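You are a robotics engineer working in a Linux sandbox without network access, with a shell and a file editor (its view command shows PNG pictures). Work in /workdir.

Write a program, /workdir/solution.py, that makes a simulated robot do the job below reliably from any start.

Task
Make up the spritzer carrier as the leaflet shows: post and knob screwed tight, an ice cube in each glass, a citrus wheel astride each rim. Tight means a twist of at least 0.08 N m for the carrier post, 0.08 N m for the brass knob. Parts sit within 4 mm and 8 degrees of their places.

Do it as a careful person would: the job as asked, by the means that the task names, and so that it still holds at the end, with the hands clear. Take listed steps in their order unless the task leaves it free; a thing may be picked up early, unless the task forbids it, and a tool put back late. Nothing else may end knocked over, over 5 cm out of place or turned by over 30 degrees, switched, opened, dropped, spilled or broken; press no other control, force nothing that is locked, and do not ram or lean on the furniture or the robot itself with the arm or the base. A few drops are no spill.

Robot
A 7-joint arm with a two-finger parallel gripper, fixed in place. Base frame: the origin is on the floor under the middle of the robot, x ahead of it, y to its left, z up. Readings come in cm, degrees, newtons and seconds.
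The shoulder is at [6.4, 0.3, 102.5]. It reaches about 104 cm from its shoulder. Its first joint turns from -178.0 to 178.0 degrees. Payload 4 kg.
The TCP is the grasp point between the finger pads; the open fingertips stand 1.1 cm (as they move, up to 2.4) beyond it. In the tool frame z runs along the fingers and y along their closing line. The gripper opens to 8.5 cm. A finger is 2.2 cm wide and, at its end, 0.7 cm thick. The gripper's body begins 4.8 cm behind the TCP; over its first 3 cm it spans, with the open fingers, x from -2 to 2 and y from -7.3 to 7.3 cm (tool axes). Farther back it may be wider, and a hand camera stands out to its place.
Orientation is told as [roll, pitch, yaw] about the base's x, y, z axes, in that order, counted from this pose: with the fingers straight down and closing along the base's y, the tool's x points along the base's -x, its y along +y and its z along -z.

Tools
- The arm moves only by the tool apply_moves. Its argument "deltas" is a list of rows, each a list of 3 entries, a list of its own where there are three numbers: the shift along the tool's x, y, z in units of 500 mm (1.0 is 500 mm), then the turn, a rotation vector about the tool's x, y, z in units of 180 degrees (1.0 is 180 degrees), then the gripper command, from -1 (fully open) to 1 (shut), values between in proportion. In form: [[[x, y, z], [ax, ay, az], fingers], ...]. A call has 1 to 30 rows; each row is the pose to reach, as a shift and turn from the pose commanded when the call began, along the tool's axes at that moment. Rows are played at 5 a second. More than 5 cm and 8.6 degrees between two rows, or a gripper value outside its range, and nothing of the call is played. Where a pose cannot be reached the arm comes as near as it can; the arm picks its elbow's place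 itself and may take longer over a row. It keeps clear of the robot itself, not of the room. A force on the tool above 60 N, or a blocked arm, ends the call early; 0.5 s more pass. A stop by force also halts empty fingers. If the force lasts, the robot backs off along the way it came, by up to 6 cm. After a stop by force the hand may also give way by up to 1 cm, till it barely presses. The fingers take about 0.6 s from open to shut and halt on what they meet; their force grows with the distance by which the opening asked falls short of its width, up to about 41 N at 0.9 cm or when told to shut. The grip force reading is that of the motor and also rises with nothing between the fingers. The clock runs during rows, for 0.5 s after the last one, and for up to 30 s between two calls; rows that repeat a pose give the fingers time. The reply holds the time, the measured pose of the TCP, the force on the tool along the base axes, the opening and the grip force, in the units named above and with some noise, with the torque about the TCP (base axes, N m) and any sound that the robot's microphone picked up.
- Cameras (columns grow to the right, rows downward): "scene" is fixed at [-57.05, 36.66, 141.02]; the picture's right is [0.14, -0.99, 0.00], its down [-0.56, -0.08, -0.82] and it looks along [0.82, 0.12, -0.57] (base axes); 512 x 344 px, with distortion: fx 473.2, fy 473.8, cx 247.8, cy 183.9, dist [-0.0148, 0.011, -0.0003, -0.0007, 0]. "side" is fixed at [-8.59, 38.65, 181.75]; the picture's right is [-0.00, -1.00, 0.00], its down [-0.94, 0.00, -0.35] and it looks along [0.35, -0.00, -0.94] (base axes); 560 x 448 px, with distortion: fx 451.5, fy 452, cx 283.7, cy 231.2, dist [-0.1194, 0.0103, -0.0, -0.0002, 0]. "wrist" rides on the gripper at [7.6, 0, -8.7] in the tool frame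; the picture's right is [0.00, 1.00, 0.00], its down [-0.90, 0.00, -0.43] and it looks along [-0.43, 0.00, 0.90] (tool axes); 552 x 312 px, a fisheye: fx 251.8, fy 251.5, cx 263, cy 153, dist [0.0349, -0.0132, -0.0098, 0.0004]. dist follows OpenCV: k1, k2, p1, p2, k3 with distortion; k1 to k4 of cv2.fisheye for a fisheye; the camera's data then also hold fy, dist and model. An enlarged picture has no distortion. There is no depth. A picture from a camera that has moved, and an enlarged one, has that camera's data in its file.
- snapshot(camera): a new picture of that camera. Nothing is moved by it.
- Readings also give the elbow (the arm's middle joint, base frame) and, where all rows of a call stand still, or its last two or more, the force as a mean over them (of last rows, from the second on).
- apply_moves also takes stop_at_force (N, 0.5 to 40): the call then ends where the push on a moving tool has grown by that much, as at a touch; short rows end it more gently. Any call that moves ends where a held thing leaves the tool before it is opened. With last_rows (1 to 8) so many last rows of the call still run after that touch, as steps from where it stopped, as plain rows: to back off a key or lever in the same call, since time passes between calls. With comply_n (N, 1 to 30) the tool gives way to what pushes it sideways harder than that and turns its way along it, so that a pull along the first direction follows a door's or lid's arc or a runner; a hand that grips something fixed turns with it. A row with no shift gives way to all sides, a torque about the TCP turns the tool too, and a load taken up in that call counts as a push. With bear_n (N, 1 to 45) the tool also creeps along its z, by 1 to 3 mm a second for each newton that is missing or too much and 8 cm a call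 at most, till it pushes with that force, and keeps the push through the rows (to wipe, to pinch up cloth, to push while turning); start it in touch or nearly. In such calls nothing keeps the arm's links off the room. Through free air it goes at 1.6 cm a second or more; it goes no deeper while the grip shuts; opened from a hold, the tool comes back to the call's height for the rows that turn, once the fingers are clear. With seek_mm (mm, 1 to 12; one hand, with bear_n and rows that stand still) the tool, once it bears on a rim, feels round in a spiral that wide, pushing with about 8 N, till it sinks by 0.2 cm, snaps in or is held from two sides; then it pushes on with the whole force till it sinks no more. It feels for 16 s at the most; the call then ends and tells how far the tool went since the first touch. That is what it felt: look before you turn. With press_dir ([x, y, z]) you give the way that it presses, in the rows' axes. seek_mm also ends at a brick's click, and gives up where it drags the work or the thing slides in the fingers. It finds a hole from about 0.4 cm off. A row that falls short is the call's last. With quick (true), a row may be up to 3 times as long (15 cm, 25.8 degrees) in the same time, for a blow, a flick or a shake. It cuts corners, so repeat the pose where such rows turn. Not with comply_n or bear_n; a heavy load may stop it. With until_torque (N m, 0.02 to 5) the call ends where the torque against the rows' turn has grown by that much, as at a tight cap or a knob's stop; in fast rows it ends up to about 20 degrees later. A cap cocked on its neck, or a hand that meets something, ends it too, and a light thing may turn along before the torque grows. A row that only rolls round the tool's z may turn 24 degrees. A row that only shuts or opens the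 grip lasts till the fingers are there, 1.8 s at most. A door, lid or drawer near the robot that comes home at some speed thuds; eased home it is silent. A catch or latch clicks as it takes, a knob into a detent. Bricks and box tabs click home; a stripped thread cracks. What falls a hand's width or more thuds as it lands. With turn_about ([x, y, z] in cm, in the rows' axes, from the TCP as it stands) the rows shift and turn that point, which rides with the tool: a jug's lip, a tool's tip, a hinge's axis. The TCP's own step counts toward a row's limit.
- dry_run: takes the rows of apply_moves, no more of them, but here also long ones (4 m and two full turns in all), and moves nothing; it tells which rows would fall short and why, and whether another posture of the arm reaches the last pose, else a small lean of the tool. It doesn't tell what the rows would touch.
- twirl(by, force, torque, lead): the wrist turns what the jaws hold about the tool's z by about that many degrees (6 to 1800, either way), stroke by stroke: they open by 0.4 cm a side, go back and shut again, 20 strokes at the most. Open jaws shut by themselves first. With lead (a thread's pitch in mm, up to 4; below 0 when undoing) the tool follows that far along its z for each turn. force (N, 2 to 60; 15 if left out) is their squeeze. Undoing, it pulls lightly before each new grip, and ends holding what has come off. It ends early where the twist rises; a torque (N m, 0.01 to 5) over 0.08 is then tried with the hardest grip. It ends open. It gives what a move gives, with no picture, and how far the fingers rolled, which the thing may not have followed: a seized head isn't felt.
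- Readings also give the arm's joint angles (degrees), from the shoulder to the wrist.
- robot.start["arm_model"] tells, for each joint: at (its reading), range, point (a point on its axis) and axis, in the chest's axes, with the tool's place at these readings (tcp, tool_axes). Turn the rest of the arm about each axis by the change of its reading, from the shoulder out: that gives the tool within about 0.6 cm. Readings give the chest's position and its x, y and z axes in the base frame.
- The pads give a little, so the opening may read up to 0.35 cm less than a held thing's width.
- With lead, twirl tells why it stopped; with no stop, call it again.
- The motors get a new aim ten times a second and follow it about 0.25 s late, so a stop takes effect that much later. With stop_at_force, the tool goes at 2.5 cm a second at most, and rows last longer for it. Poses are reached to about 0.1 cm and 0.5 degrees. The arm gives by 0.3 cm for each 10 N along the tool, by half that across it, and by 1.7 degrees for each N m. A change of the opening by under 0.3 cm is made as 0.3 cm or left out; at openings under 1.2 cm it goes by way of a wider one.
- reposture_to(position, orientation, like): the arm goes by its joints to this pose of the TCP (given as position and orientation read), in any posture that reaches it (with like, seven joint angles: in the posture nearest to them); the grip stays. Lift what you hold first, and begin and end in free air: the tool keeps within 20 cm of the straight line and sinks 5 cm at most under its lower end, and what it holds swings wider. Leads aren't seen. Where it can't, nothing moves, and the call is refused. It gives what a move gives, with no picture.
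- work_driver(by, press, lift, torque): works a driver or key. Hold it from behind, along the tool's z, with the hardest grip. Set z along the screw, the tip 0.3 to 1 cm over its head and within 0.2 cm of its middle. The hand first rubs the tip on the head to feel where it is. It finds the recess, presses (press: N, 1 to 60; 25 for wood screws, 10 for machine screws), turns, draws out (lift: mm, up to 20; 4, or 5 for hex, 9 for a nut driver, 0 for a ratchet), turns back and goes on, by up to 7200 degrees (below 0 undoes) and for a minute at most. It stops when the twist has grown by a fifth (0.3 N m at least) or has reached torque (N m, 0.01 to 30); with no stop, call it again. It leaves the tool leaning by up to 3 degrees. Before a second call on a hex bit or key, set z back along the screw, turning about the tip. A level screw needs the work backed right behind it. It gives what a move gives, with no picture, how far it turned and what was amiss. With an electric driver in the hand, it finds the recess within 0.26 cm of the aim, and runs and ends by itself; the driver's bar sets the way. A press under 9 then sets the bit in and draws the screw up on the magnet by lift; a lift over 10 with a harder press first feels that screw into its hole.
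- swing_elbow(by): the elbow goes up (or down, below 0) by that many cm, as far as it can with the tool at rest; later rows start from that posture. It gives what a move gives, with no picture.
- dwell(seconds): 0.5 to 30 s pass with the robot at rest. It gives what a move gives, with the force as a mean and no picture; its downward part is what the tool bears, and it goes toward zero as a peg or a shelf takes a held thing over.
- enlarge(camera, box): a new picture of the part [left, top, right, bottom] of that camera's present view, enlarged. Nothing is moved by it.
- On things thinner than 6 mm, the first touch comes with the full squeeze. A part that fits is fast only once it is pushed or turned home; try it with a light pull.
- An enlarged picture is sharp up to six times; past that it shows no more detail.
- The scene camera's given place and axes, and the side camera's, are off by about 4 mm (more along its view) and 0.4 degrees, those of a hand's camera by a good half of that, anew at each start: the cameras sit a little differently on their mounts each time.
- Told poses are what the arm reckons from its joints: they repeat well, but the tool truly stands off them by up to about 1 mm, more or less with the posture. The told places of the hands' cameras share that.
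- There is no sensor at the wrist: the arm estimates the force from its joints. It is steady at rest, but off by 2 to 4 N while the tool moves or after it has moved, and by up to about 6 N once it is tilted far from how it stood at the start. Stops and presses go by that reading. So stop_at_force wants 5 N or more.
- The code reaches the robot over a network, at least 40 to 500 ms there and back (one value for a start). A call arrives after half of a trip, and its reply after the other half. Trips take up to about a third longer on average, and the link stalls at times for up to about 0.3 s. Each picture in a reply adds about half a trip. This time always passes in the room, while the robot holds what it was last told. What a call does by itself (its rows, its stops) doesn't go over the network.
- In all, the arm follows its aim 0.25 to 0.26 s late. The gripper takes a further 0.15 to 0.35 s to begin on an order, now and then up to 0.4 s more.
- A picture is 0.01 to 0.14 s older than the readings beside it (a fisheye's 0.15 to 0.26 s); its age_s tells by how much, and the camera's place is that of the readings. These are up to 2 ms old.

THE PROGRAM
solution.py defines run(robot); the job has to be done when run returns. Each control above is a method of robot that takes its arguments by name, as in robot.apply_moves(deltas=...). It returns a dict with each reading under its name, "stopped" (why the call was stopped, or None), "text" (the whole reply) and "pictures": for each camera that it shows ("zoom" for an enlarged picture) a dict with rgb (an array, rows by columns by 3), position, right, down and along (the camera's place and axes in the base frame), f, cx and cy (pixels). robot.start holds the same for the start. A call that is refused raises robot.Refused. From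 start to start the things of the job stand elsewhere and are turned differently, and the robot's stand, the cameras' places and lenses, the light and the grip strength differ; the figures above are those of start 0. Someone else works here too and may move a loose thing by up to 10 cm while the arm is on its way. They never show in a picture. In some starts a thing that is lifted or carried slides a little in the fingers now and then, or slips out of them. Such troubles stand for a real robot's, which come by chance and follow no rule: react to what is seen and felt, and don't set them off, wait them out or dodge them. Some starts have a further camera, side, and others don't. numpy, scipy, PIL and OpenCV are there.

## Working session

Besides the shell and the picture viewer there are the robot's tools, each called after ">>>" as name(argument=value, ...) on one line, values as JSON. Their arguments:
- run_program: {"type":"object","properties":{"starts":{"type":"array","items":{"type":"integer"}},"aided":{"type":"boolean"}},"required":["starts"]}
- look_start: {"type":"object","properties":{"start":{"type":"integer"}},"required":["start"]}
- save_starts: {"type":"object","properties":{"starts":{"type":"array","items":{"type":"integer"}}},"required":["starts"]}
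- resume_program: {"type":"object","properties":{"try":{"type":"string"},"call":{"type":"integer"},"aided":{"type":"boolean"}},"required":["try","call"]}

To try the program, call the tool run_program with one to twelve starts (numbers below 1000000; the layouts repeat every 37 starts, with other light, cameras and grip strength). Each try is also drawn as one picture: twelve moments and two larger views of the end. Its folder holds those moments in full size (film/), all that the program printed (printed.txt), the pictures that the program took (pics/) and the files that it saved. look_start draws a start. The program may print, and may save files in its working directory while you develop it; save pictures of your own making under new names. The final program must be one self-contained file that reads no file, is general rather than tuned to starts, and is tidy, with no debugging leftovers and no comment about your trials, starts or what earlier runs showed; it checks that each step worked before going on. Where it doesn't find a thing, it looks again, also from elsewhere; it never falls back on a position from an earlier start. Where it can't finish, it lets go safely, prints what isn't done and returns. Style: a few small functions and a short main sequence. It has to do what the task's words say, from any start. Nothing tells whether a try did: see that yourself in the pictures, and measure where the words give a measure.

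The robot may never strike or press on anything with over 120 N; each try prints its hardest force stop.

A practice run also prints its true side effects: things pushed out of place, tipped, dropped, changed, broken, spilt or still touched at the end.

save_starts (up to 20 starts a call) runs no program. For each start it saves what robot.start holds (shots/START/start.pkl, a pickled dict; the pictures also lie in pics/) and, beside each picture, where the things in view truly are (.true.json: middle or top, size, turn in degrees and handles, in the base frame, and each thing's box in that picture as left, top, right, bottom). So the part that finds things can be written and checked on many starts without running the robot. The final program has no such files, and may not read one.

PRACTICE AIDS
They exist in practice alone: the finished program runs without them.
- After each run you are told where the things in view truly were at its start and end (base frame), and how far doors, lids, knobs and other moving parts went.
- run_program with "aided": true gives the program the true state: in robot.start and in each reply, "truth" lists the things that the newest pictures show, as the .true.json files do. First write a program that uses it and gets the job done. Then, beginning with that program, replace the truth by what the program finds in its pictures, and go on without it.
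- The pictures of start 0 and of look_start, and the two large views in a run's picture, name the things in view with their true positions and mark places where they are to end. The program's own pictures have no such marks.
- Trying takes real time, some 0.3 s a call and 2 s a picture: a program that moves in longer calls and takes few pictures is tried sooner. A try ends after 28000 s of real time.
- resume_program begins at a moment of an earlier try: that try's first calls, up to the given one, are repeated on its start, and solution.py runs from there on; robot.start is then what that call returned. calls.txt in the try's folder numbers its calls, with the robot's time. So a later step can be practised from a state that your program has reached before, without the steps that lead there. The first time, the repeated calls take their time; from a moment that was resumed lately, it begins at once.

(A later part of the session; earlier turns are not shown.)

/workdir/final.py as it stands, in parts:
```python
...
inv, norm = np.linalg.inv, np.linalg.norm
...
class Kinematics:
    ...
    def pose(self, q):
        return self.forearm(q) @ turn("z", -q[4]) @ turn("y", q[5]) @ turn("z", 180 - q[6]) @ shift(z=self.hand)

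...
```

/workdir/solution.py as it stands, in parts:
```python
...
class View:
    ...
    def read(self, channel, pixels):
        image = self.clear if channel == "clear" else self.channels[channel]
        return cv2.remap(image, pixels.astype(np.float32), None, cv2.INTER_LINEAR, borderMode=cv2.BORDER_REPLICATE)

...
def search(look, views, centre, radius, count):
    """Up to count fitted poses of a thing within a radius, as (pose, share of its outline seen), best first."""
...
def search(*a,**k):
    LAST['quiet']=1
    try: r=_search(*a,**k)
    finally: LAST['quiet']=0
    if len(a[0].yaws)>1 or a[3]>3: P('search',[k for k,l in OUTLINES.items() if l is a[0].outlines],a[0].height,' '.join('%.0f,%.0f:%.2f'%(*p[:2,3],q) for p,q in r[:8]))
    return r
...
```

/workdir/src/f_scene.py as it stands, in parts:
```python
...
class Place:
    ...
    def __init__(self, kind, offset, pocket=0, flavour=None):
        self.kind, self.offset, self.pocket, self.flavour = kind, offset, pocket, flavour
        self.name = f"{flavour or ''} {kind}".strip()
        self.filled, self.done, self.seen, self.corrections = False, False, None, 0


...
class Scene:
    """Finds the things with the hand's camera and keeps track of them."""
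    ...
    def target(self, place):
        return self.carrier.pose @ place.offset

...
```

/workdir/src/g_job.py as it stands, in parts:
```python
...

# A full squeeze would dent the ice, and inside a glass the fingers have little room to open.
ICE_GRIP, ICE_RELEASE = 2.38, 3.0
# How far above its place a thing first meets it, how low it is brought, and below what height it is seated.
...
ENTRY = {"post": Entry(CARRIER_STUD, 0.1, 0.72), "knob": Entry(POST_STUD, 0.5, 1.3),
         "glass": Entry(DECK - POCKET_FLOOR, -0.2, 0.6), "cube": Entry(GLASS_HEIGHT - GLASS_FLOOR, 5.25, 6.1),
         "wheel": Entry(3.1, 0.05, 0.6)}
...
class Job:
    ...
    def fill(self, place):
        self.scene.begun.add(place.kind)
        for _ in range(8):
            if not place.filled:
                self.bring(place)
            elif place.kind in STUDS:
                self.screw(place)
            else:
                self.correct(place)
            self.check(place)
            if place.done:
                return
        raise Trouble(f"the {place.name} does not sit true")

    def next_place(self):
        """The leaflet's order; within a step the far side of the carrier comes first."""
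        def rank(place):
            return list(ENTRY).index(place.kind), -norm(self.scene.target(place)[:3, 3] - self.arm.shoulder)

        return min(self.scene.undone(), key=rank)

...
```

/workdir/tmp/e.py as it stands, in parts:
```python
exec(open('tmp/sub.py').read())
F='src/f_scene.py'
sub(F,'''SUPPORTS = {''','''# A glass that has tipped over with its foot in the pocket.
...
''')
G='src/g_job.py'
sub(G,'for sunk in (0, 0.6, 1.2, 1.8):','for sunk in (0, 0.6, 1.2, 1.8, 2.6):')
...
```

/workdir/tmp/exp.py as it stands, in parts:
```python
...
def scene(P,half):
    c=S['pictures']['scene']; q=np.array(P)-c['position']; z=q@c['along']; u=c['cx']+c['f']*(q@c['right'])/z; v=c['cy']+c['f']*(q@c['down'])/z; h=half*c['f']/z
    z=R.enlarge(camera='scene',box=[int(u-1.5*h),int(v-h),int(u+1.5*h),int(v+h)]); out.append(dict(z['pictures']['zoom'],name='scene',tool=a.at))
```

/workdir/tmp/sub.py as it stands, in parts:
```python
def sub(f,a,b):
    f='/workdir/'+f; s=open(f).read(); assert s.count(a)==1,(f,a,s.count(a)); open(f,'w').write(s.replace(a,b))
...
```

>>> run_program(starts=[21,145,223,210])

```text
start 21: the program ran to its end; ended at 377 s after 219 calls; force stops 0; side effects: none; picture: runs/098_start21/film.png
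truly, at the start (base frame, cm): spritzer carrier middle [37.4, 45.8, 76.0], turned -141.0 degrees; spritzer glass middle [9.2, 55.4, 78.2], turned -112.0 degrees; berry ice cube middle [40.5, 19.2, 75.9], turned -54.0 degrees; lime wheel middle [55.9, 35.9, 76.9], turned 24.0 degrees; spritzer glass middle [19.2, 63.4, 78.2], turned 33.0 degrees; berry ice cube middle [44.6, 14.7, 75.9], turned -50.0 degrees; lemon wheel middle [58.0, 31.1, 76.9], turned 24.0 degrees; spritzer glass middle [16.8, 38.5, 78.2], turned 53.0 degrees; berry ice cube middle [45.0, 23.2, 75.9], turned -46.0 degrees; lime wheel middle [60.1, 26.4, 76.9], turned 24.0 degrees; spritzer glass middle [27.5, 67.4, 78.2], turned -145.0 degrees; berry ice cube middle [49.0, 18.8, 75.9], turned -42.0 degrees; lemon wheel middle [62.2, 21.6, 76.9], turned 24.0 degrees; carrier post middle [4.7, 73.3, 75.4], turned -16.0 degrees; brass knob middle [22.0, 52.0, 75.6], turned 148.0 degrees; ice dish middle [44.8, 19.0, 74.6], turned -48.0 degrees
truly, at the end (base frame, cm): spritzer carrier middle [37.4, 45.8, 76.0], turned -141.0 degrees; spritzer glass middle [9.2, 55.4, 78.2], turned -112.0 degrees; berry ice cube middle [40.7, 19.3, 75.9], turned -53.0 degrees; lime wheel middle [55.9, 35.9, 76.9], turned 24.0 degrees; spritzer glass middle [19.2, 63.4, 78.2], turned 33.0 degrees; berry ice cube middle [44.6, 14.6, 75.9], turned -50.0 degrees; lemon wheel middle [58.0, 31.1, 76.9], turned 24.0 degrees; spritzer glass middle [16.8, 38.5, 78.2], turned 53.0 degrees; berry ice cube middle [44.9, 23.2, 75.9], turned -46.0 degrees; lime wheel middle [60.1, 26.4, 76.9], turned 24.0 degrees; spritzer glass middle [27.5, 67.4, 78.2], turned -145.0 degrees; berry ice cube middle [49.0, 18.7, 75.9],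 turned -42.0 degrees; lemon wheel middle [62.2, 21.6, 76.9], turned 24.0 degrees; carrier post middle [4.7, 73.3, 75.4], turned -16.0 degrees; brass knob middle [22.0, 52.0, 75.6], turned 148.0 degrees; ice dish middle [44.8, 19.0, 74.6], turned -48.0 degrees
0 done 165 s  []

start 145: the program ran to its end; ended at 334 s after 186 calls; force stops 0; side effects: sp ice broken; picture: runs/098_start145/film.png
truly, at the start (base frame, cm): spritzer carrier middle [44.8, 41.4, 76.0], turned -48.0 degrees; spritzer glass middle [32.1, 56.2, 78.2], turned -119.0 degrees; berry ice cube middle [49.4, 16.9, 75.9], turned -61.0 degrees; lime wheel middle [63.2, 32.8, 76.9], turned 28.0 degrees; spritzer glass middle [7.0, 58.7, 78.2], turned 65.0 degrees; berry ice cube middle [52.9, 12.0, 75.9], turned -57.0 degrees; lemon wheel middle [65.6, 28.2, 76.9], turned 28.0 degrees; spritzer glass middle [18.0, 72.9, 78.2], turned 143.0 degrees; berry ice cube middle [54.3, 20.3, 75.9], turned -53.0 degrees; lime wheel middle [68.1, 23.6, 76.9], turned 28.0 degrees; spritzer glass middle [26.1, 30.3, 78.2], turned -57.0 degrees; berry ice cube middle [57.8, 15.4, 75.9], turned -49.0 degrees; lemon wheel middle [70.5, 19.0, 76.9], turned 28.0 degrees; carrier post middle [20.6, 54.6, 75.4], turned 129.0 degrees; brass knob middle [18.1, 42.2, 75.6], turned 42.0 degrees
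truly, at the end (base frame, cm): spritzer carrier middle [44.8, 41.4, 76.0], turned -48.0 degrees; spritzer glass middle [32.1, 56.2, 78.2], turned -119.0 degrees; berry ice cube middle [49.6, 17.0, 75.9], turned -61.0 degrees; lime wheel middle [63.2, 32.8, 76.9], turned 28.0 degrees; spritzer glass middle [7.0, 58.7, 78.2], turned 65.0 degrees; berry ice cube middle [52.9, 11.9, 75.9], turned -57.0 degrees; lemon wheel middle [65.6, 28.2, 76.9], turned 28.0 degrees; spritzer glass middle [18.0, 72.9, 78.2], turned 143.0 degrees; berry ice cube middle [54.3, 20.5, 75.9], turned -53.0 degrees; lime wheel middle [68.1, 23.6, 76.9], turned 28.0 degrees; spritzer glass middle [26.1, 30.3, 78.2], turned -57.0 degrees; berry ice cube middle [57.7, 15.4, 75.9], turned -49.0 degrees; lemon wheel middle [70.5, 19.0, 76.9], turned 28.0 degrees; carrier post middle [20.6, 54.6, 75.4], turned 129.0 degrees; brass knob middle [18.1, 42.2, 75.6], turned 42.0 degrees; ice dish middle [53.6, 16.1, 74.6], turned -55.0 degrees
0 done 150 s  []

start 223: the program ran to its end; ended at 383 s after 220 calls; force stops 0; side effects: none; picture: runs/098_start223/film.png
truly, at the start (base frame, cm): spritzer carrier middle [42.8, 54.9, 76.0], turned 38.0 degrees; spritzer glass middle [23.5, 45.1, 78.2], turned -132.0 degrees; berry ice cube middle [46.9, 22.7, 75.9], turned -54.0 degrees; lime wheel middle [58.4, 43.8, 76.9], turned 49.0 degrees; spritzer glass middle [11.1, 59.1, 78.2], turned 6.0 degrees; berry ice cube middle [50.9, 18.3, 75.9], turned -50.0 degrees; lemon wheel middle [62.3, 40.4, 76.9], turned 49.0 degrees; spritzer glass middle [24.5, 61.0, 78.2], turned 19.0 degrees; berry ice cube middle [51.4, 26.8, 75.9], turned -46.0 degrees; lime wheel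 middle [66.3, 37.0, 76.9], turned 49.0 degrees; spritzer glass middle [22.3, 78.5, 78.2], turned -22.0 degrees; berry ice cube middle [55.4, 22.3, 75.9], turned -42.0 degrees; lemon wheel middle [70.2, 33.6, 76.9], turned 49.0 degrees; carrier post middle [15.9, 69.5, 75.4], turned 121.0 degrees; brass knob middle [34.1, 77.0, 75.6], turned -172.0 degrees; ice dish middle [51.1, 22.5, 74.6], turned -48.0 degrees
truly, at the end (base frame, cm): spritzer carrier middle [42.8, 54.9, 76.0], turned 38.0 degrees; spritzer glass middle [23.5, 45.1, 78.2], turned -132.0 degrees; berry ice cube middle [46.8, 22.8, 75.9], turned -54.0 degrees; lime wheel middle [58.4, 43.8, 76.9], turned 49.0 degrees; spritzer glass middle [11.1, 59.1, 78.2], turned 6.0 degrees; berry ice cube middle [51.0, 18.4, 75.9], turned -49.0 degrees; lemon wheel middle [62.3, 40.4, 76.9], turned 49.0 degrees; spritzer glass middle [24.5, 61.0, 78.2], turned 19.0 degrees; berry ice cube middle [51.3, 26.8, 75.9], turned -46.0 degrees; lime wheel middle [66.3, 37.0, 76.9], turned 49.0 degrees; spritzer glass middle [22.3, 78.5, 78.2], turned -22.0 degrees; berry ice cube middle [55.3, 22.3, 75.9], turned -42.0 degrees; lemon wheel middle [70.2, 33.6, 76.9], turned 49.0 degrees; carrier post middle [15.9, 69.5, 75.4], turned 121.0 degrees; brass knob middle [34.1, 77.0, 75.6], turned -172.0 degrees; ice dish middle [51.2, 22.5, 74.6], turned -48.0 degrees
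0 done 169 s  []

start 210: the program ran to its end; ended at 442 s after 219 calls; force stops 0; side effects: none; picture: runs/098_start210/film.png
truly, at the start (base frame, cm): spritzer carrier middle [47.6, 36.4, 76.0], turned -45.0 degrees; spritzer glass middle [23.1, 51.5, 78.2], turned 135.0 degrees; berry ice cube middle [58.7, 14.1, 75.9], turned -41.0 degrees; lime wheel middle [68.1, 35.1, 76.9], turned 27.0 degrees; spritzer glass middle [13.0, 59.5, 78.2], turned -130.0 degrees; berry ice cube middle [63.6, 10.7, 75.9], turned -37.0 degrees; lemon wheel middle [70.5, 30.4, 76.9], turned 27.0 degrees; spritzer glass middle [38.1, 61.8, 78.2], turned 43.0 degrees; berry ice cube middle [62.1, 19.0, 75.9], turned -33.0 degrees; lime wheel middle [72.9, 25.8, 76.9], turned 27.0 degrees; spritzer glass middle [35.5, 74.7, 78.2], turned -122.0 degrees; berry ice cube middle [67.0, 15.6, 75.9], turned -29.0 degrees; lemon wheel middle [75.3, 21.2, 76.9], turned 27.0 degrees; carrier post middle [58.9, 46.7, 75.4], turned 124.0 degrees; brass knob middle [39.9, 53.1, 75.6], turned -166.0 degrees
truly, at the end (base frame, cm): spritzer carrier middle [47.6, 36.4, 76.0], turned -45.0 degrees; spritzer glass middle [23.1, 51.5, 78.2], turned 135.0 degrees; berry ice cube middle [58.7, 14.3, 75.9], turned -41.0 degrees; lime wheel middle [68.1, 35.1, 76.9], turned 27.0 degrees; spritzer glass middle [13.0, 59.5, 78.2], turned -130.0 degrees; berry ice cube middle [63.6, 10.7, 75.9], turned -37.0 degrees; lemon wheel middle [70.5, 30.4, 76.9], turned 27.0 degrees; spritzer glass middle [38.1, 61.8, 78.2], turned 43.0 degrees; berry ice cube middle [62.1, 19.0, 75.9], turned -33.0 degrees; lime wheel middle [72.9, 25.8, 76.9], turned 27.0 degrees;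 spritzer glass middle [35.5, 74.7, 78.2], turned -122.0 degrees; berry ice cube middle [67.2, 15.6, 75.9], turned -29.0 degrees; lemon wheel middle [75.3, 21.2, 76.9], turned 27.0 degrees; carrier post middle [58.9, 46.7, 75.4], turned 124.0 degrees; brass knob middle [39.9, 53.1, 75.6], turned -166.0 degrees; ice dish middle [62.9, 14.9, 74.6], turned -35.0 degrees
0 done 182 s  []
```

```bash
cd /workdir; grep EXP runs/098_start*/log.txt | sed 's/runs.098_//; s/.log.txt:EXP//'
```

```text
start145 (2.28,) 14 2.52/14 2.52/12 2.47/10 2.47/10 2.47/11 2.47/10 2.47/12 2.47/10 2.47/12 2.47/12 2.47/9 2.47/9 2.47/8 2.47/9
start145 (2.33,) 3 2.52/10 2.52/9 L 2.29/0
start145 (2.24,) 14 2.44/10 2.44/11 2.44/10 2.44/10 2.44/12 2.44/12 2.44/10 2.44/10 2.44/10 2.44/10 2.44/10 2.44/10 2.44/10 2.44/10
start145 (2.18,) 14 2.39/11 2.37/12 2.37/12 2.39/11 2.39/10 2.39/12 2.37/12 2.37/14 2.39/10 2.39/10 2.39/12 2.39/10 2.39/10 2.37/11
start21 (2.28,) 14 2.55/14 2.51/16 2.51/12 2.51/15 2.51/12 2.47/12 2.47/14 2.51/13 2.47/11 2.47/10 2.47/11 2.47/10 2.47/10 2.47/10
start21 (2.33,) 14 2.55/9 2.51/12 2.55/10 2.51/11 2.51/10 2.51/10 2.51/12 2.55/10 2.55/9 2.51/12 2.51/10 2.51/12 2.51/11 2.51/12
start21 (2.24,) 14 2.43/10 2.43/10 2.39/12 2.39/12 2.43/10 2.43/10 2.43/10 2.43/10 2.43/10 2.43/10 2.43/9 2.43/10 2.43/9 2.43/10
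start21 (2.18,) 14 2.36/7 2.36/9 2.36/9 2.36/10 2.36/9 2.36/10 2.36/10 2.36/9 2.36/10 2.32/12 2.36/10 2.32/11 2.36/10 2.32/12
start210 (2.28,) 14 2.56/12 2.53/11 2.53/10 2.53/10 2.53/9 2.49/9 2.53/9 2.49/10 2.49/10 2.53/9 2.49/10 2.53/10 2.49/10 2.53/10
start210 (2.33,) 14 2.53/12 2.56/10 2.56/10 2.56/10 2.56/10 2.56/9 2.56/10 2.56/10 2.56/10 2.56/10 2.56/10 2.56/10 2.56/10 2.56/10
start210 (2.24,) 14 2.43/11 2.49/10 2.49/9 2.49/10 2.49/10 2.49/10 2.49/10 2.49/10 2.49/10 2.49/9 2.49/9 2.49/10 2.49/9 2.49/10
start210 (2.18,) 14 2.36/9 2.36/7 2.36/8 2.36/8 2.36/9 2.36/10 2.36/9 2.36/8 2.36/8 2.36/8 2.36/10 2.36/9 2.36/10 2.36/8
start223 (2.28,) 14 2.52/13 2.52/12 2.52/12 2.52/12 2.52/12 2.52/12 2.52/12 2.52/12 2.52/11 2.52/12 2.52/12 2.52/12 2.52/12 2.52/12
start223 (2.33,) 14 2.57/12 2.57/12 2.57/12 2.57/12 2.57/12 2.57/12 2.57/12 2.57/11 2.57/11 2.57/11 2.57/12 2.57/12 2.57/12 2.57/11
start223 (2.24,) 14 2.47/14 2.47/12 2.47/12 2.47/12 2.47/12 2.47/12 2.47/12 2.47/12 2.47/11 2.47/11 2.47/12 2.47/11 2.47/12 2.47/12
start223 (2.18,) 14 2.35/7 2.35/9 2.33/10 2.35/9 2.35/8 2.35/10 2.35/9 2.35/9 2.35/10 2.35/10 2.35/10 2.35/9 2.35/8 2.35/9
```

```bash
cd /workdir; cat > tmp/cg3.py <<'E'
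import re,glob,os,numpy as np,collections
D=collections.defaultdict(list)
for f in sorted(glob.glob('runs/0[2-8]*/log.txt')):
    s=open(os.path.dirname(f)+'/solution.py').read(); m=re.search(r'ICE_RELEASE = ([\d.]+)',s)
    if not m or '# experiment' in s: continue
    t=open(f).read()
    for seg in re.split(r'(?=close_on cube)',t)[1:]:
        seg=seg.split('judge cube')[0]+'judge cube'+(seg.split('judge cube')+[''])[1][:120]
        g=re.findall(r'gap (2\.\d+) ([\d.]+)',seg)
        tr=re.findall(r'TROUBLE in (.*)',seg)
        mh=re.findall(r'measure_held.*vs plan \[([^\]]+)\]',seg)
        j=re.findall(r'judge cube.*off \[([^\]]+)\]',seg)
        D[m[1]].append((f[5:-8],g,tr,[float(x) for x in mh[0].split()] if mh else None,[float(x) for x in j[0].split()] if j else None))
for k,v in D.items():
    print(k,len(v),'troubles',[(a[0],a[1][:1],a[2][0][:50]) for a in v if a[2]][:14])
    z=np.array([a[3] for a in v if a[3] and len(a[3])==6]); j=np.array([a[4] for a in v if a[4] and len(a[4])==6])
    if len(z): print('   slid>0.1: %.3f  >.3: %.3f'%((abs(z[:,2])>.1).mean(),(abs(z[:,2])>.3).mean()))
    if len(j): print('   off>.25: %.2f of %d'%((np.hypot(j[:,0],j[:,1])>.25).mean(),len(j)))
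E
python3 tmp/cg3.py
```

```text
2.68 25 troubles [('044_start61', [('2.66', '0.0')], 'close_on the thing has slipped from the fingers')]
   slid>0.1: 0.125  >.3: 0.000
   off>.25: 0.16 of 25
2.6 20 troubles [('047_start66', [('2.73', '2.7')], 'line_up the thing has slipped from the fingers'), ('047_start66', [('2.73', '2.5')], 'line_up the thing has slipped from the fingers'), ('047_start66', [('2.85', '1.8')], 'close_on the thing has slipped from the fingers'), ('047_start66', [('2.64', '0.1')], 'close_on the cube is not in the fingers'), ('047_start66', [('2.55', '0.1')], 'close_on the thing has slipped from the fingers'), ('047_start66', [('2.55', '0.0')], 'close_on the cube is not in the fingers'), ('047_start66', [('2.61', '0.1')], 'close_on the cube is not in the fingers'), ('047_start66', [('2.55', '0.1')], 'close_on the cube is not in the fingers'), ('047_start66', [('2.64', '0.1')], 'close_on the cube is not in the fingers'), ('047_start66', [('2.61', '0.0')], 'close_on the cube is not in the fingers'), ('047_start67', [('2.73', '2.4')], 'line_up the thing has slipped from the fingers'), ('047_start67', [('2.61', '0.5')], 'close_on the thing has slipped from the fingers'), ('047_start67', [('2.73', '3.3')], 'line_up the thing has slipped from the fingers')]
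   slid>0.1: 0.000  >.3: 0.000
   off>.25: 0.47 of 19
2.45 129 troubles [('051_start88', [], 'close_on the arm fell short'), ('051_start88', [], 'close_on the arm fell short'), ('051_start88', [], 'close_on the arm fell short'), ('052_start88', [('2.65', '5.4')], 'close_on the arm fell short'), ('052_start88', [('2.65', '5.5')], 'close_on the arm fell short'), ('052_start88', [('2.65', '5.6')], 'close_on the arm fell short'), ('052_start88', [('2.65', '6.7')], 'close_on the arm fell short'), ('053_start88', [('2.65', '6.0')], 'sight the glass is no longer where it was'), ('053_start88', [('2.68', '5.7')], 'sight the glass is no longer where it was'), ('053_start88', [('2.65', '6.7')], 'sight the glass is no longer where it was'), ('053_start88', [('2.65', '6.6')], 'sight the glass is no longer where it was'), ('054_start88', [('2.65', '5.6')], 'sight the glass is no longer where it was'), ('055_start88', [('2.65', '6.6')], 'sight the glass is no longer where it was'), ('056_start112', [('2.65', '5.5')], 'fill the cube is not in its place')]
   slid>0.1: 0.243  >.3: 0.078
   off>.25: 0.39 of 107
2.38 424 troubles [('071_start161', [('2.64', '6.5')], 'fill the cube is not in its place'), ('071_start161', [('2.64', '6.3')], 'fill the cube is not in its place'), ('072_start178', [('2.65', '7.7')], 'line_up the thing has slipped from the fingers'), ('078_start149', [('2.65', '5.9')], 'line_up the thing has slipped from the fingers'), ('079_start187', [('2.64', '6.4')], 'line_up the thing has slipped from the fingers')]
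   slid>0.1: 0.202  >.3: 0.050
   off>.25: 0.34 of 424
```

```bash
cd /workdir; cat > tmp/e1.py <<'E'
exec(open('/workdir/tmp/sub.py').read())
f,g='src/f_scene.py','src/g_job.py'
sub(g,"ICE_GRIP, ICE_RELEASE = 2.38, 3.0","ICE_GRIP, ICE_RELEASE = 2.27, 3.0")
sub(g,"# A full squeeze would dent the ice, and inside a glass the fingers have little room to open.","# Openings for the ice: a firm hold short of the full squeeze, and the little room there is inside a glass.")
sub(f,"self.filled, self.done, self.seen, self.corrections = False, False, None, 0","self.filled, self.done, self.seen, self.attempts, self.corrections = False, False, None, 0, 0")
sub(g,"        self.scene.begun.add(place.kind)\n","        self.scene.begun.add(place.kind)\n        place.attempts += 1\n")
sub(g,'''        """The leaflet's order; within a step the far side of the carrier comes first."""
        def rank(place):
            return list(ENTRY).index(place.kind), -norm(self.scene.target(place)[:3, 3] - self.arm.shoulder)
''','''        """The leaflet's order; within a step the far side of the carrier comes first, and a stubborn place last."""
        def rank(place):
            distance = norm(self.scene.target(place)[:3, 3] - self.arm.shoulder)
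            return list(ENTRY).index(place.kind), place.attempts // 5, -distance
''')
E
python3 tmp/e1.py; cat > tmp/exp9.py <<'E'
# experiment: pretend that one cube is off once everything is in place
_off9=Scene.offset; _ci9=Job.centre_ice; S9={}
def offset(s,place):
    o=_off9(s,place)
    if all(p.filled for p in s.places) and place.kind=='cube' and place.pocket==int(s.carrier.pose[0,3])%4 and not S9.get('lied'): o=o+[0.5,0,0,0,0,0]
    return o
def centre_ice(s,place):
    try: _ci9(s,place)
    finally:
        if all(p.filled for p in s.scene.places): S9['lied']=1
Scene.offset=offset; Job.centre_ice=centre_ice
E
./build.sh tmp/exp9.py
```

```text
1646 final.py
```

>>> run_program(starts=[21,145,25,26,27,28])

```text
start 21: the program ran to its end; ended at 1040 s after 422 calls; force stops 0; side effects: sp ice broken; picture: runs/099_start21/film.png
truly, at the start (base frame, cm): spritzer carrier middle [37.4, 45.8, 76.0], turned -141.0 degrees; spritzer glass middle [9.2, 55.4, 78.2], turned -112.0 degrees; berry ice cube middle [40.5, 19.2, 75.9], turned -54.0 degrees; lime wheel middle [55.9, 35.9, 76.9], turned 24.0 degrees; spritzer glass middle [19.2, 63.4, 78.2], turned 33.0 degrees; berry ice cube middle [44.6, 14.7, 75.9], turned -50.0 degrees; lemon wheel middle [58.0, 31.1, 76.9], turned 24.0 degrees; spritzer glass middle [16.8, 38.5, 78.2], turned 53.0 degrees; berry ice cube middle [45.0, 23.2, 75.9], turned -46.0 degrees; lime wheel middle [60.1, 26.4, 76.9], turned 24.0 degrees; spritzer glass middle [27.5, 67.4, 78.2], turned -145.0 degrees; berry ice cube middle [49.0, 18.8, 75.9], turned -42.0 degrees; lemon wheel middle [62.2, 21.6, 76.9], turned 24.0 degrees; carrier post middle [4.7, 73.3, 75.4], turned -16.0 degrees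; brass knob middle [22.0, 52.0, 75.6], turned 148.0 degrees; ice dish middle [44.8, 19.0, 74.6], turned -48.0 degrees
truly, at the end (base frame, cm): spritzer carrier middle [37.3, 45.8, 76.0], turned -148.0 degrees; spritzer glass middle [39.1, 53.2, 79.4], turned 11.0 degrees; berry ice cube middle [40.5, 19.2, 75.9], turned -54.0 degrees; lime wheel middle [55.9, 35.9, 76.9], turned 24.0 degrees; spritzer glass middle [30.0, 47.5, 79.4], turned 156.0 degrees; berry ice cube middle [44.6, 14.7, 75.9], turned -51.0 degrees; lemon wheel middle [58.0, 31.1, 76.9], turned 24.0 degrees; spritzer glass middle [44.9, 44.1, 79.4], turned 84.0 degrees; berry ice cube middle [44.9, 44.1, 77.5], turned -148.0 degrees; lime wheel middle [60.1, 26.4, 76.9], turned 24.0 degrees; spritzer glass middle [35.7, 38.3, 79.4], turned 172.0 degrees; berry ice cube middle [39.0, 53.2, 77.5], turned -58.0 degrees; lemon wheel middle [62.2, 21.6, 76.9], turned 24.0 degrees; carrier post middle [37.3, 45.8, 83.6], turned 131.0 degrees; brass knob middle [37.3, 45.8, 91.0], turned 158.0 degrees; ice dish middle [44.8, 19.0, 74.6], turned -48.0 degrees
8 done 595 s  ['cube:close_on the cube is not in the fingers', 'cube:close_on the cube is not in the fingers', 'cube:close_on the cube is not in the fingers', 'cube:close_on the cube is not in the fingers', 'cube:close_on the cube is not in the fingers', 'cube:close_on the cube is not in the fingers', 'cube:close_on the cube is not in the fingers', 'cube:close_on the cube is not in the fingers'] c 0.05/0 c 0.00/0 c 0.00/0 c 0.12/-0

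start 145: the program ran to its end; ended at 1133 s after 421 calls; force stops 0; side effects: none; picture: runs/099_start145/film.png
truly, at the start (base frame, cm): spritzer carrier middle [44.8, 41.4, 76.0], turned -48.0 degrees; spritzer glass middle [32.1, 56.2, 78.2], turned -119.0 degrees; berry ice cube middle [49.4, 16.9, 75.9], turned -61.0 degrees; lime wheel middle [63.2, 32.8, 76.9], turned 28.0 degrees; spritzer glass middle [7.0, 58.7, 78.2], turned 65.0 degrees; berry ice cube middle [52.9, 12.0, 75.9], turned -57.0 degrees; lemon wheel middle [65.6, 28.2, 76.9], turned 28.0 degrees; spritzer glass middle [18.0, 72.9, 78.2], turned 143.0 degrees; berry ice cube middle [54.3, 20.3, 75.9], turned -53.0 degrees; lime wheel middle [68.1, 23.6, 76.9], turned 28.0 degrees; spritzer glass middle [26.1, 30.3, 78.2], turned -57.0 degrees; berry ice cube middle [57.8, 15.4, 75.9], turned -49.0 degrees; lemon wheel middle [70.5, 19.0, 76.9], turned 28.0 degrees; carrier post middle [20.6, 54.6, 75.4], turned 129.0 degrees; brass knob middle [18.1, 42.2, 75.6], turned 42.0 degrees
truly, at the end (base frame, cm): spritzer carrier middle [44.7, 41.4, 76.0], turned -52.0 degrees; spritzer glass middle [52.3, 40.6, 79.4], turned -81.0 degrees; berry ice cube middle [52.3, 40.6, 77.5], turned -142.0 degrees; lime wheel middle [54.9, 40.4, 83.0], turned -7.0 degrees; spritzer glass middle [45.7, 49.1, 79.4], turned 13.0 degrees; berry ice cube middle [45.6, 49.1, 77.5], turned -49.0 degrees; lemon wheel middle [45.9, 51.7, 83.0], turned 83.0 degrees; spritzer glass middle [43.7, 33.9, 79.4], turned 116.0 degrees; berry ice cube middle [37.3, 42.4, 77.5], turned -51.0 degrees; lime wheel middle [34.6, 42.8, 83.0], turned 174.0 degrees; spritzer glass middle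 [37.2, 42.4, 79.4], turned 71.0 degrees; berry ice cube middle [43.9, 34.0, 77.5], turned 39.0 degrees; lemon wheel middle [43.6, 31.3, 83.0], turned -97.0 degrees; carrier post middle [44.7, 41.4, 83.6], turned -102.0 degrees; brass knob middle [44.7, 41.4, 91.0], turned 77.0 degrees; leaflet middle [55.0, 66.4, 87.3], turned -54.0 degrees
14 done 680 s  ['knob:close_on the knob is not in the fingers', 'centre_ice', 'centre_ice'] c 0.11/3 c 0.13/-3 c 0.08/1 c 0.14/3 w 0.17/0 w 0.12/-0 w 0.20/-0 w 0.07/0

start 25: the program ran to its end; ended at 1623 s after 704 calls; force stops 0; side effects: none; picture: runs/099_start25/film.png
truly, at the start (base frame, cm): spritzer carrier middle [47.6, 36.4, 76.0], turned -45.0 degrees; spritzer glass middle [23.1, 51.5, 78.2], turned 135.0 degrees; berry ice cube middle [58.7, 14.1, 75.9], turned -41.0 degrees; lime wheel middle [68.1, 35.1, 76.9], turned 27.0 degrees; spritzer glass middle [13.0, 59.5, 78.2], turned -130.0 degrees; berry ice cube middle [63.6, 10.7, 75.9], turned -37.0 degrees; lemon wheel middle [70.5, 30.4, 76.9], turned 27.0 degrees; spritzer glass middle [38.1, 61.8, 78.2], turned 43.0 degrees; berry ice cube middle [62.1, 19.0, 75.9], turned -33.0 degrees; lime wheel middle [72.9, 25.8, 76.9], turned 27.0 degrees; spritzer glass middle [35.5, 74.7, 78.2], turned -122.0 degrees; berry ice cube middle [67.0, 15.6, 75.9], turned -29.0 degrees; lemon wheel middle [75.3, 21.2, 76.9], turned 27.0 degrees; carrier post middle [58.9, 46.7, 75.4], turned 124.0 degrees; brass knob middle [39.9, 53.1, 75.6], turned -166.0 degrees; ice dish middle [62.9, 14.9, 74.6], turned -35.0 degrees
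truly, at the end (base frame, cm): spritzer carrier middle [47.6, 36.2, 76.0], turned -46.0 degrees; spritzer glass middle [55.2, 36.1, 79.4], turned 178.0 degrees; berry ice cube middle [47.2, 28.5, 77.5], turned -46.0 degrees; lime wheel middle [58.0, 36.0, 83.0], turned -1.0 degrees; spritzer glass middle [47.8, 43.7, 79.4], turned -177.0 degrees; berry ice cube middle [47.6, 43.7, 77.5], turned 132.0 degrees; lemon wheel middle [47.7, 46.5, 83.0], turned 89.0 degrees; spritzer glass middle [47.3, 28.6, 79.4], turned 22.0 degrees; berry ice cube middle [39.9, 36.3, 77.5], turned 44.0 degrees; lime wheel middle [59.7, 21.9, 75.4], turned -35.0 degrees; spritzer glass middle [39.9, 36.3, 79.4], turned 145.0 degrees; berry ice cube middle [55.3, 36.0, 77.5], turned -46.0 degrees; lemon wheel middle [47.4, 25.8, 83.0], turned -92.0 degrees; carrier post middle [47.6, 36.2, 83.6], turned 144.0 degrees; brass knob middle [47.6, 36.2, 91.0], turned -122.0 degrees
13 done 939 s  ['glass:close_on the glass is not in the fingers', 'centre_ice', 'lime wheel:line_up the thing has slipped from the fingers', 'lime wheel:fill no lime wheel was found', 'lime wheel:fill no lime wheel was found', 'lime wheel:fill no lime wheel was found', 'lime wheel:fill no lime wheel was found', 'lime wheel:fill no lime wheel was found', 'lime wheel:fill no lime wheel was found', 'lime wheel:fill no lime wheel was found'] c 0.12/0 c 0.20/0 c 0.07/2 c 0.25/-3 w 0.00/0 w 0.03/-0 w 0.05/-0 w 0.11/0

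start 26: the program ran to its end; ended at 1382 s after 498 calls; force stops 0; side effects: none; picture: runs/099_start26/film.png
truly, at the start (base frame, cm): spritzer carrier middle [40.2, 47.3, 76.0], turned 129.0 degrees; spritzer glass middle [38.4, 25.1, 78.2], turned -146.0 degrees; berry ice cube middle [42.9, 13.4, 75.9], turned -36.0 degrees; lime wheel middle [52.6, 29.5, 76.9], turned 40.0 degrees; spritzer glass middle [18.0, 34.6, 78.2], turned -95.0 degrees; berry ice cube middle [48.1, 10.4, 75.9], turned -32.0 degrees; lemon wheel middle [56.0, 25.5, 76.9], turned 40.0 degrees; spritzer glass middle [5.4, 50.8, 78.2], turned 31.0 degrees; berry ice cube middle [45.9, 18.6, 75.9], turned -28.0 degrees; lime wheel middle [59.3, 21.6, 76.9], turned 40.0 degrees; spritzer glass middle [14.5, 56.9, 78.2], turned 28.0 degrees; berry ice cube middle [51.1, 15.7, 75.9], turned -24.0 degrees; lemon wheel middle [62.7, 17.6, 76.9], turned 40.0 degrees; carrier post middle [27.3, 38.8, 75.4], turned 152.0 degrees; brass knob middle [28.8, 79.2, 75.6], turned -99.0 degrees; ice dish middle [47.0, 14.5, 74.6], turned -30.0 degrees
truly, at the end (base frame, cm): spritzer carrier middle [40.2, 47.3, 76.0], turned 125.0 degrees; spritzer glass middle [47.8, 46.1, 79.4], turned -20.0 degrees; berry ice cube middle [39.1, 39.8, 77.5], turned -55.0 degrees; lime wheel middle [50.4, 45.6, 83.0], turned -10.0 degrees; spritzer glass middle [39.0, 39.8, 79.4], turned -150.0 degrees; berry ice cube middle [32.7, 48.7, 77.5], turned -142.0 degrees; lemon wheel middle [41.9, 57.6, 83.0], turned 80.0 degrees; spritzer glass middle [41.5, 54.9, 79.4], turned -19.0 degrees; berry ice cube middle [47.8, 46.2, 77.5], turned 34.0 degrees; lime wheel middle [30.0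, 49.0, 83.0], turned 172.0 degrees; spritzer glass middle [32.7, 48.7, 79.4], turned 170.0 degrees; berry ice cube middle [41.6, 54.9, 77.5], turned 39.0 degrees; lemon wheel middle [38.5, 37.2, 83.0], turned 81.0 degrees; carrier post middle [40.2, 47.3, 83.6], turned -54.0 degrees; brass knob middle [40.2, 47.3, 91.0], turned -27.0 degrees; leaflet middle [56.1, 63.4, 87.3], turned -45.0 degrees
14 done 837 s  ['centre_ice', 'centre_ice', 'centre_ice', 'turn_ice', 'centre_ice', 'centre_ice'] c 0.04/3 c 0.22/0 c 0.10/0 c 0.07/3 w 0.10/1 w 0.09/0 w 0.05/0 w 0.06/-0

start 27: the program ran to its end; ended at 1203 s after 459 calls; force stops 0; side effects: none; picture: runs/099_start27/film.png
truly, at the start (base frame, cm): spritzer carrier middle [37.0, 30.1, 76.0], turned 46.0 degrees; spritzer glass middle [21.8, 48.5, 78.2], turned -140.0 degrees; berry ice cube middle [50.6, 15.3, 75.9], turned -42.0 degrees; lime wheel middle [63.3, 29.2, 76.9], turned 58.0 degrees; spritzer glass middle [27.1, 64.9, 78.2], turned 23.0 degrees; berry ice cube middle [55.4, 11.8, 75.9], turned -38.0 degrees; lemon wheel middle [67.7, 26.4, 76.9], turned 58.0 degrees; spritzer glass middle [50.1, 42.1, 78.2], turned 178.0 degrees; berry ice cube middle [54.1, 20.2, 75.9], turned -34.0 degrees; lime wheel middle [72.1, 23.7, 76.9], turned 58.0 degrees; spritzer glass middle [28.0, 80.0, 78.2], turned 90.0 degrees; berry ice cube middle [59.0, 16.6, 75.9], turned -30.0 degrees; lemon wheel middle [76.5, 20.9, 76.9], turned 58.0 degrees; carrier post middle [35.7, 51.4, 75.4], turned -54.0 degrees; brass knob middle [45.1, 54.5, 75.6], turned -141.0 degrees; ice dish middle [54.8, 16.0, 74.6], turned -36.0 degrees
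truly, at the end (base frame, cm): spritzer carrier middle [37.0, 30.1, 76.0], turned 41.0 degrees; spritzer glass middle [37.5, 37.7, 79.4], turned -102.0 degrees; berry ice cube middle [29.5, 30.6, 77.5], turned -50.0 degrees; lime wheel middle [37.7, 40.4, 83.0], turned 87.0 degrees; spritzer glass middle [29.4, 30.6, 79.4], turned -39.0 degrees; berry ice cube middle [44.6, 29.6, 77.5], turned 128.0 degrees; lemon wheel middle [47.4, 29.4, 83.0], turned -4.0 degrees; spritzer glass middle [44.6, 29.7, 79.4], turned -142.0 degrees; berry ice cube middle [36.5, 22.5, 77.5], turned -48.0 degrees; lime wheel middle [36.4, 19.7, 83.0], turned -94.0 degrees; spritzer glass middle [36.4, 22.5, 79.4], turned 141.0 degrees; berry ice cube middle [37.7, 37.6, 77.5], turned -50.0 degrees; lemon wheel middle [26.7, 30.9, 83.0], turned -6.0 degrees; carrier post middle [37.0, 30.1, 83.6], turned 111.0 degrees; brass knob middle [37.0, 30.1, 91.0], turned -23.0 degrees; ice dish middle [54.8, 16.0, 74.6], turned -36.0 degrees
14 done 718 s  ['centre_ice', 'centre_ice', 'centre_ice', 'centre_ice', 'turn_ice'] c 0.20/-2 c 0.15/-0 c 0.02/-0 c 0.08/-3 w 0.09/1 w 0.18/-2 w 0.12/-0 w 0.03/0

start 28: the program ran to its end; ended at 1424 s after 519 calls; force stops 0; side effects: none; picture: runs/099_start28/film.png
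truly, at the start (base frame, cm): spritzer carrier middle [43.7, 40.2, 76.0], turned -44.0 degrees; spritzer glass middle [36.3, 58.4, 78.2], turned 50.0 degrees; berry ice cube middle [47.7, 14.6, 75.9], turned -50.0 degrees; lime wheel middle [62.0, 26.4, 76.9], turned 50.0 degrees; spritzer glass middle [12.2, 57.6, 78.2], turned -34.0 degrees; berry ice cube middle [52.0, 10.4, 75.9], turned -46.0 degrees; lemon wheel middle [66.0, 23.0, 76.9], turned 50.0 degrees; spritzer glass middle [32.7, 29.0, 78.2], turned 6.0 degrees; berry ice cube middle [51.9, 18.9, 75.9], turned -42.0 degrees; lime wheel middle [69.9, 19.7, 76.9], turned 50.0 degrees; spritzer glass middle [26.1, 65.2, 78.2], turned 111.0 degrees; berry ice cube middle [56.2, 14.7, 75.9], turned -38.0 degrees; lemon wheel middle [73.9, 16.3, 76.9], turned 50.0 degrees; carrier post middle [27.2, 43.5, 75.4], turned 45.0 degrees; brass knob middle [24.0, 55.3, 75.6], turned 77.0 degrees; ice dish middle [52.0, 14.6, 74.6], turned -44.0 degrees
truly, at the end (base frame, cm): spritzer carrier middle [43.7, 40.2, 76.0], turned -47.0 degrees; spritzer glass middle [51.4, 40.0, 79.4], turned -170.0 degrees; berry ice cube middle [43.5, 32.6, 77.5], turned -43.0 degrees; lime wheel middle [54.1, 39.9, 83.0], turned -1.0 degrees; spritzer glass middle [43.5, 32.6, 79.4], turned -66.0 degrees; berry ice cube middle [51.4, 40.1, 77.5], turned -46.0 degrees; lemon wheel middle [44.1, 50.6, 83.0], turned 88.0 degrees; spritzer glass middle [44.0, 47.9, 79.4], turned 48.0 degrees; berry ice cube middle [36.1, 40.4, 77.5], turned -136.0 degrees; lime wheel middle [33.4, 40.4, 83.0], turned 178.0 degrees; spritzer glass middle [36.1, 40.4, 79.4], turned 129.0 degrees; berry ice cube middle [44.0, 47.8, 77.5], turned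 -47.0 degrees; lemon wheel middle [43.6, 30.0, 83.0], turned -91.0 degrees; carrier post middle [43.7, 40.2, 83.6], turned 104.0 degrees; brass knob middle [43.7, 40.2, 91.0], turned -23.0 degrees; leaflet middle [63.5, 59.9, 87.3], turned -38.0 degrees
14 done 811 s  ['post:sight the post is no longer where it was', 'post:line_up the thing has slipped from the fingers', 'post:fill the thing has slipped from the fingers', 'centre_ice'] c 0.06/0 c 0.11/3 c 0.09/0 c 0.06/-1 w 0.05/-0 w 0.13/0 w 0.05/0 w 0.10/-1
```

```bash
cd /workdir; grep -nE "close_on cube" -A9 runs/099_start21/log.txt | sed 's/np.float64//g' | cut -c1-230 | sed -n '1,44p' | grep -v "pic\|apply_m 2 "; echo; grep -nE "close_on cube" -A9 runs/061_start145/log.txt | sed 's/np.float64//g' | cut -c1-230 | sed -n '23,36p'; grep -A40 "slipped" runs/099_start25/log.txt | head -3 | cut -c1-200; grep -E "confirm|search \[|search " runs/099_start25/log.txt | tail -22 | cut -c1-170
```

```text
227: close_on cube (49.00 18.72 74.50|48.8 t0.0) cost 1.0 (2.35, 0.45, 2.8, 4.2, 0, 0.0, True, 0, 0)
228-  #147 apply_m 21  t 572.6 r336 [49.0, 18.72, 96.64] F [0.9, 0.0, 1.1] gap 8.51 0.1 q17,26,-8,88,4,65,21 
229-  #148 apply_m 5  t 574.1 r336 [48.95, 18.73, 87.69] F [1.6, -1.1, 1.4] gap 8.51 0.0 q18,32,-8,96,5,51,20 
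231-  -> sight 0.96 [ 48.94  18.7   75.9 ] 
233-  #151 apply_m 15 {'stop_at_force': 6} t 579.3 r339 [48.9, 18.71, 78.77] F [1.6, -1.7, 2.3] gap 4.26 0.0 q19,41,-6,101,7,38,19 
234-  #152 apply_m 5  t 581.3 r340 [48.91, 18.72, 78.82] F [0.9, -1.6, 4.6] gap 2.51 14.1 q19,40,-6,101,7,38,18 
235- #153 apply_m 7  t 583.3 r341 [48.98, 18.7, 83.02] F [-0.3, -0.2, 0.5] gap 2.51 13.7 q18,36,-7,99,6,44,19 
236- put 
--
258: close_on cube (44.97 23.14 74.50|44.8 t0.0) cost 0.3 (2.35, 0.45, 2.8, 4.2, 0, 0.0, True, 0, 0)
259-  #164 apply_m 8  t 604.2 r354 [44.98, 23.14, 96.64] F [-0.2, -1.9, 1.7] gap 8.51 0.2 q24,24,-8,91,3,65,11 
260-  #165 apply_m 5  t 605.9 r355 [45.03, 23.17, 87.7] F [0.5, -1.5, 1.2] gap 8.51 0.2 q25,30,-7,99,5,50,9 
262-  -> sight 0.96 [ 44.93  23.1   75.9 ] 
264-  #168 apply_m 15 {'stop_at_force': 6} t 611.1 r357 [44.96, 23.11, 78.74] F [0.9, -1.8, 2.3] gap 4.26 0.1 q26,39,-6,104,7,36,7 
265-  #169 apply_m 5  t 613.0 r358 [44.93, 23.11, 78.83] F [0.8, -1.9, 2.3] gap 2.47 12.9 q26,39,-6,104,7,36,7 
266- #170 apply_m 7  t 615.0 r359 [44.96, 23.09, 83.05] F [1.1, -0.9, 0.3] gap 2.47 12.4 q25,35,-7,102,6,42,8 
267- put 
--
286: close_on cube (44.54 14.66 74.50|40.1 t0.0) cost 0.3 (2.35, 0.45, 2.8, 4.2, 0, 0.0, True, 0, 0)
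287-  #181 apply_m 22  t 638.7 r373 [44.43, 14.66, 96.66] F [-0.3, -1.7, 0.6] gap 8.47 0.1 q2,20,-24,98,9,62,99 
288-  #182 apply_m 5  t 640.3 r374 [44.41, 14.64, 87.81] F [0.7, -0.7, 1.9] gap 8.47 0.0 q5,27,-22,106,14,48,95 
290-  -> sight 0.96 [ 44.57  14.64  75.9 ] 
292-  #185 apply_m 16 {'stop_at_force': 6} t 645.6 r377 [44.51, 14.67, 78.78] F [0.1, -0.9, 1.8] gap 4.22 0.1 q8,37,-17,111,19,33,91 
293-  #186 apply_m 5  t 648.0 r378 [44.6, 14.61, 78.82] F [-0.1, -1.1, 0.8] gap 2.24 0.2 q8,37,-17,111,19,33,91 ['stopped in row 5: the held thing left the tool; the commanded pose is now the measured one']
294-  #187 apply_m 5  t 649.5 r379 [44.6, 14.62, 78.82] F [0.0, -0.9, 0.7] gap 2.24 0.1 q8,37,-17,111,19,33,91 
295-  #188 apply_m 5  t 651.5 r380 [44.6, 14.62, 78.81] F [-0.1, -0.8, 0.7] gap 4.26 0.0 q8,37,-17,111,19,33,91 
--
340: close_on cube (44.51 14.62 74.50|133.7 t0.0) cost 0.3 (2.35, 0.45, 2.8, 4.2, 0, 0.0, True, 0, 0)
341-  #215 apply_m 10  t 695.0 r405 [44.52, 14.61, 96.57] F [1.2, -1.7, 2.8] gap 8.51 0.1 q0,21,-27,98,11,62,102 
342-  #216 apply_m 5  t 696.5 r405 [44.52, 14.66, 87.66] F [0.8, -0.8, 0.9] gap 8.51 0.0 q2,28,-25,106,16,48,97 
344-  -> sight 0.61 [ 44.39  14.48  75.9 ] 
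346-  #219 apply_m 15 {'stop_at_force': 6} t 701.7 r408 [44.4, 14.52, 78.73] F [-0.4, -2.1, 2.2] gap 4.22 0.0 q7,37,-19,112,21,33,89 
347-  #220 apply_m 5  t 703.9 r409 [44.38, 14.53, 78.72] F [-0.5, -2.2, 2.2] gap 2.32 0.0 q7,37,-19,112,21,33,89 
348-  #221 apply_m 5  t 706.0 r410 [44.38, 14.53, 78.73] F [-0.6, -2.2, 2.0] gap 4.22 0.0 q7,37,-19,112,21,33,89 
349-  TROUBLE in close_on the cube is not in the fingers
--

372: close_on cube (49.35 17.25 74.50|30.2 t0.0) cost 0.3 (2.35, 0.45, 2.8, 4.2, 0, 0.0, True, 0, 0)
373-  #247 apply_m 21  t 744.7 r338 [49.43, 17.29, 96.6] F [-1.6, -0.3, 0.0] gap 8.53 0.0 q22,25,1,89,0,65,9 
374-  #248 apply_m 5  t 746.3 r339 [49.31, 17.27, 87.76] F [-0.1, -1.3, 0.7] gap 8.53 0.1 q23,31,2,97,-1,51,10 
375-  #249 pic69 [204, 67, 322, 185]
376-  -> sight 0.62 [ 49.36  17.21  75.9 ] 
377-  #250 apply_m 2  t 748.2 r340 [49.34, 17.2, 86.25] F [0.4, -0.7, 0.5] gap 4.21 0.2 q23,32,2,98,-1,49,9 
378-  #251 apply_m 15 {'stop_at_force': 6} t 751.8 r341 [49.37, 17.19, 78.8] F [-1.0, -1.8, 1.4] gap 4.21 0.0 q22,40,1,101,-2,38,9 
379-  #252 apply_m 5  t 753.9 r342 [49.37, 17.19, 78.8] F [-1.5, -2.1, 2.0] gap 2.52 0.0 q22,40,1,101,-2,38,9 
380-  #253 apply_m 5  t 755.9 r342 [49.37, 17.19, 78.8] F [-1.5, -2.1, 2.0] gap 4.21 0.2 q22,40,1,101,-2,38,9 
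381-  TROUBLE in close_on the cube is not in the fingers
--
425: close_on cube (49.22 17.49 74.50|30.3 t0.0) cost 0.3 (2.35, 0.45, 2.8, 4.2, 0, 0.0, True, 0, 0)
426-  #280 apply_m 21  t 803.4 r364 [49.12, 17.49, 96.54] F [0.1, -1.6, -0.2] gap 8.53 0.1 q23,25,1,89,-1,65,9 
427-  #281 apply_m 5  t 805.1 r364 [49.23, 17.51, 87.74] F [-0.5, -0.4, 0.3] gap 8.53 0.1 q22,31,1,97,-1,51,9 
   TROUBLE in line_up the thing has slipped from the fingers
Looking again: the thing has slipped from the fingers.
recover 
  search ['wheel'] 5.373872942400918 
  search ['wheel'] 4.292700399596736 
  search ['wheel'] 4.292700399596736 
  -> confirm [ 59.57  21.97  75.19] -> None best [('(59.33 21.00 79.18|83.5 t0.0)', '0.47')]
  -> confirm [ 59.57  21.97  75.19] -> (59.60 21.81 75.60|-10.6 t68.9) best [('(59.60 21.81 75.60|-10.6 t68.9)', '0.97')]
  search ['wheel'] 3.6 59,22:0.36 20,-5:0.18 18,-9:0.17 19,-3:0.06 23,-9:0.03 24,-6:0.02 33,-16:0.00 60,24:0.00
  search ['wheel'] 3.0 60,22:0.21 19,-7:0.16 18,-10:0.15 19,-4:0.08 23,-10:0.00 24,-8:0.00 22,-12:0.00
  search ['wheel'] 0.8 60,22:0.49
  search ['wheel'] 2.88 60,22:0.25 18,-10:0.15 19,-7:0.14 19,-4:0.08 23,-9:0.03 22,-12:0.00
  search ['wheel'] 2.573872942400918 59,22:0.68 19,-11:0.11
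  search ['wheel'] 2.573872942400918 59,22:0.62 19,-11:0.03
  search ['wheel'] 1.492700399596736 60,22:0.88 21,-8:0.12
  search ['wheel'] 1.492700399596736 60,22:0.88 21,-8:0.12
  search ['wheel'] 5.8 44,26:0.19 55,42:0.11
  search ['wheel'] 3.5999999999999996 
  search ['wheel'] 5.68 44,26:0.18 55,42:0.11
  search ['wheel'] 5.373872942400918 
  search ['wheel'] 5.373872942400918 
  search ['wheel'] 4.292700399596736 
  search ['wheel'] 4.292700399596736 
  -> confirm [ 59.51  22.07  75.  ] -> None best [('(59.41 21.18 79.18|86.6 t0.0)', '0.47')]
  -> confirm [ 59.51  22.07  75.  ] -> (59.62 21.78 75.50|5.3 t70.2) best [('(59.62 21.78 75.50|5.3 t70.2)', '0.97')]
```

```bash
cd /workdir; grep -E "adopt" runs/099_start25/log.txt | cut -c1-170 | head -4; cat > solution.py <<'E'
def run(robot):
    def grip(g):
        r=robot.apply_moves(deltas=[[[0,0,0],[0,0,0],1-2*g/8.5]]*5); print(g,r['time'],r['finger_gap'],r['grasp_force'],r['stopped'])
    grip(2.27)
E
```

```text
  -> adopt glass [ 19.04  65.51  78.25] (19.04 65.51 74.00|0.0 t0.0) 
  -> adopt lemon [ 59.59  21.8   75.61] (59.59 21.80 75.61|-9.7 t65.9) 
  -> adopt lemon [ 59.57  21.82  75.67] (59.57 21.82 75.67|-19.2 t65.5) 
  -> adopt lemon [ 59.66  21.79  75.46] (59.66 21.79 75.46|-60.4 t82.8) 
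```

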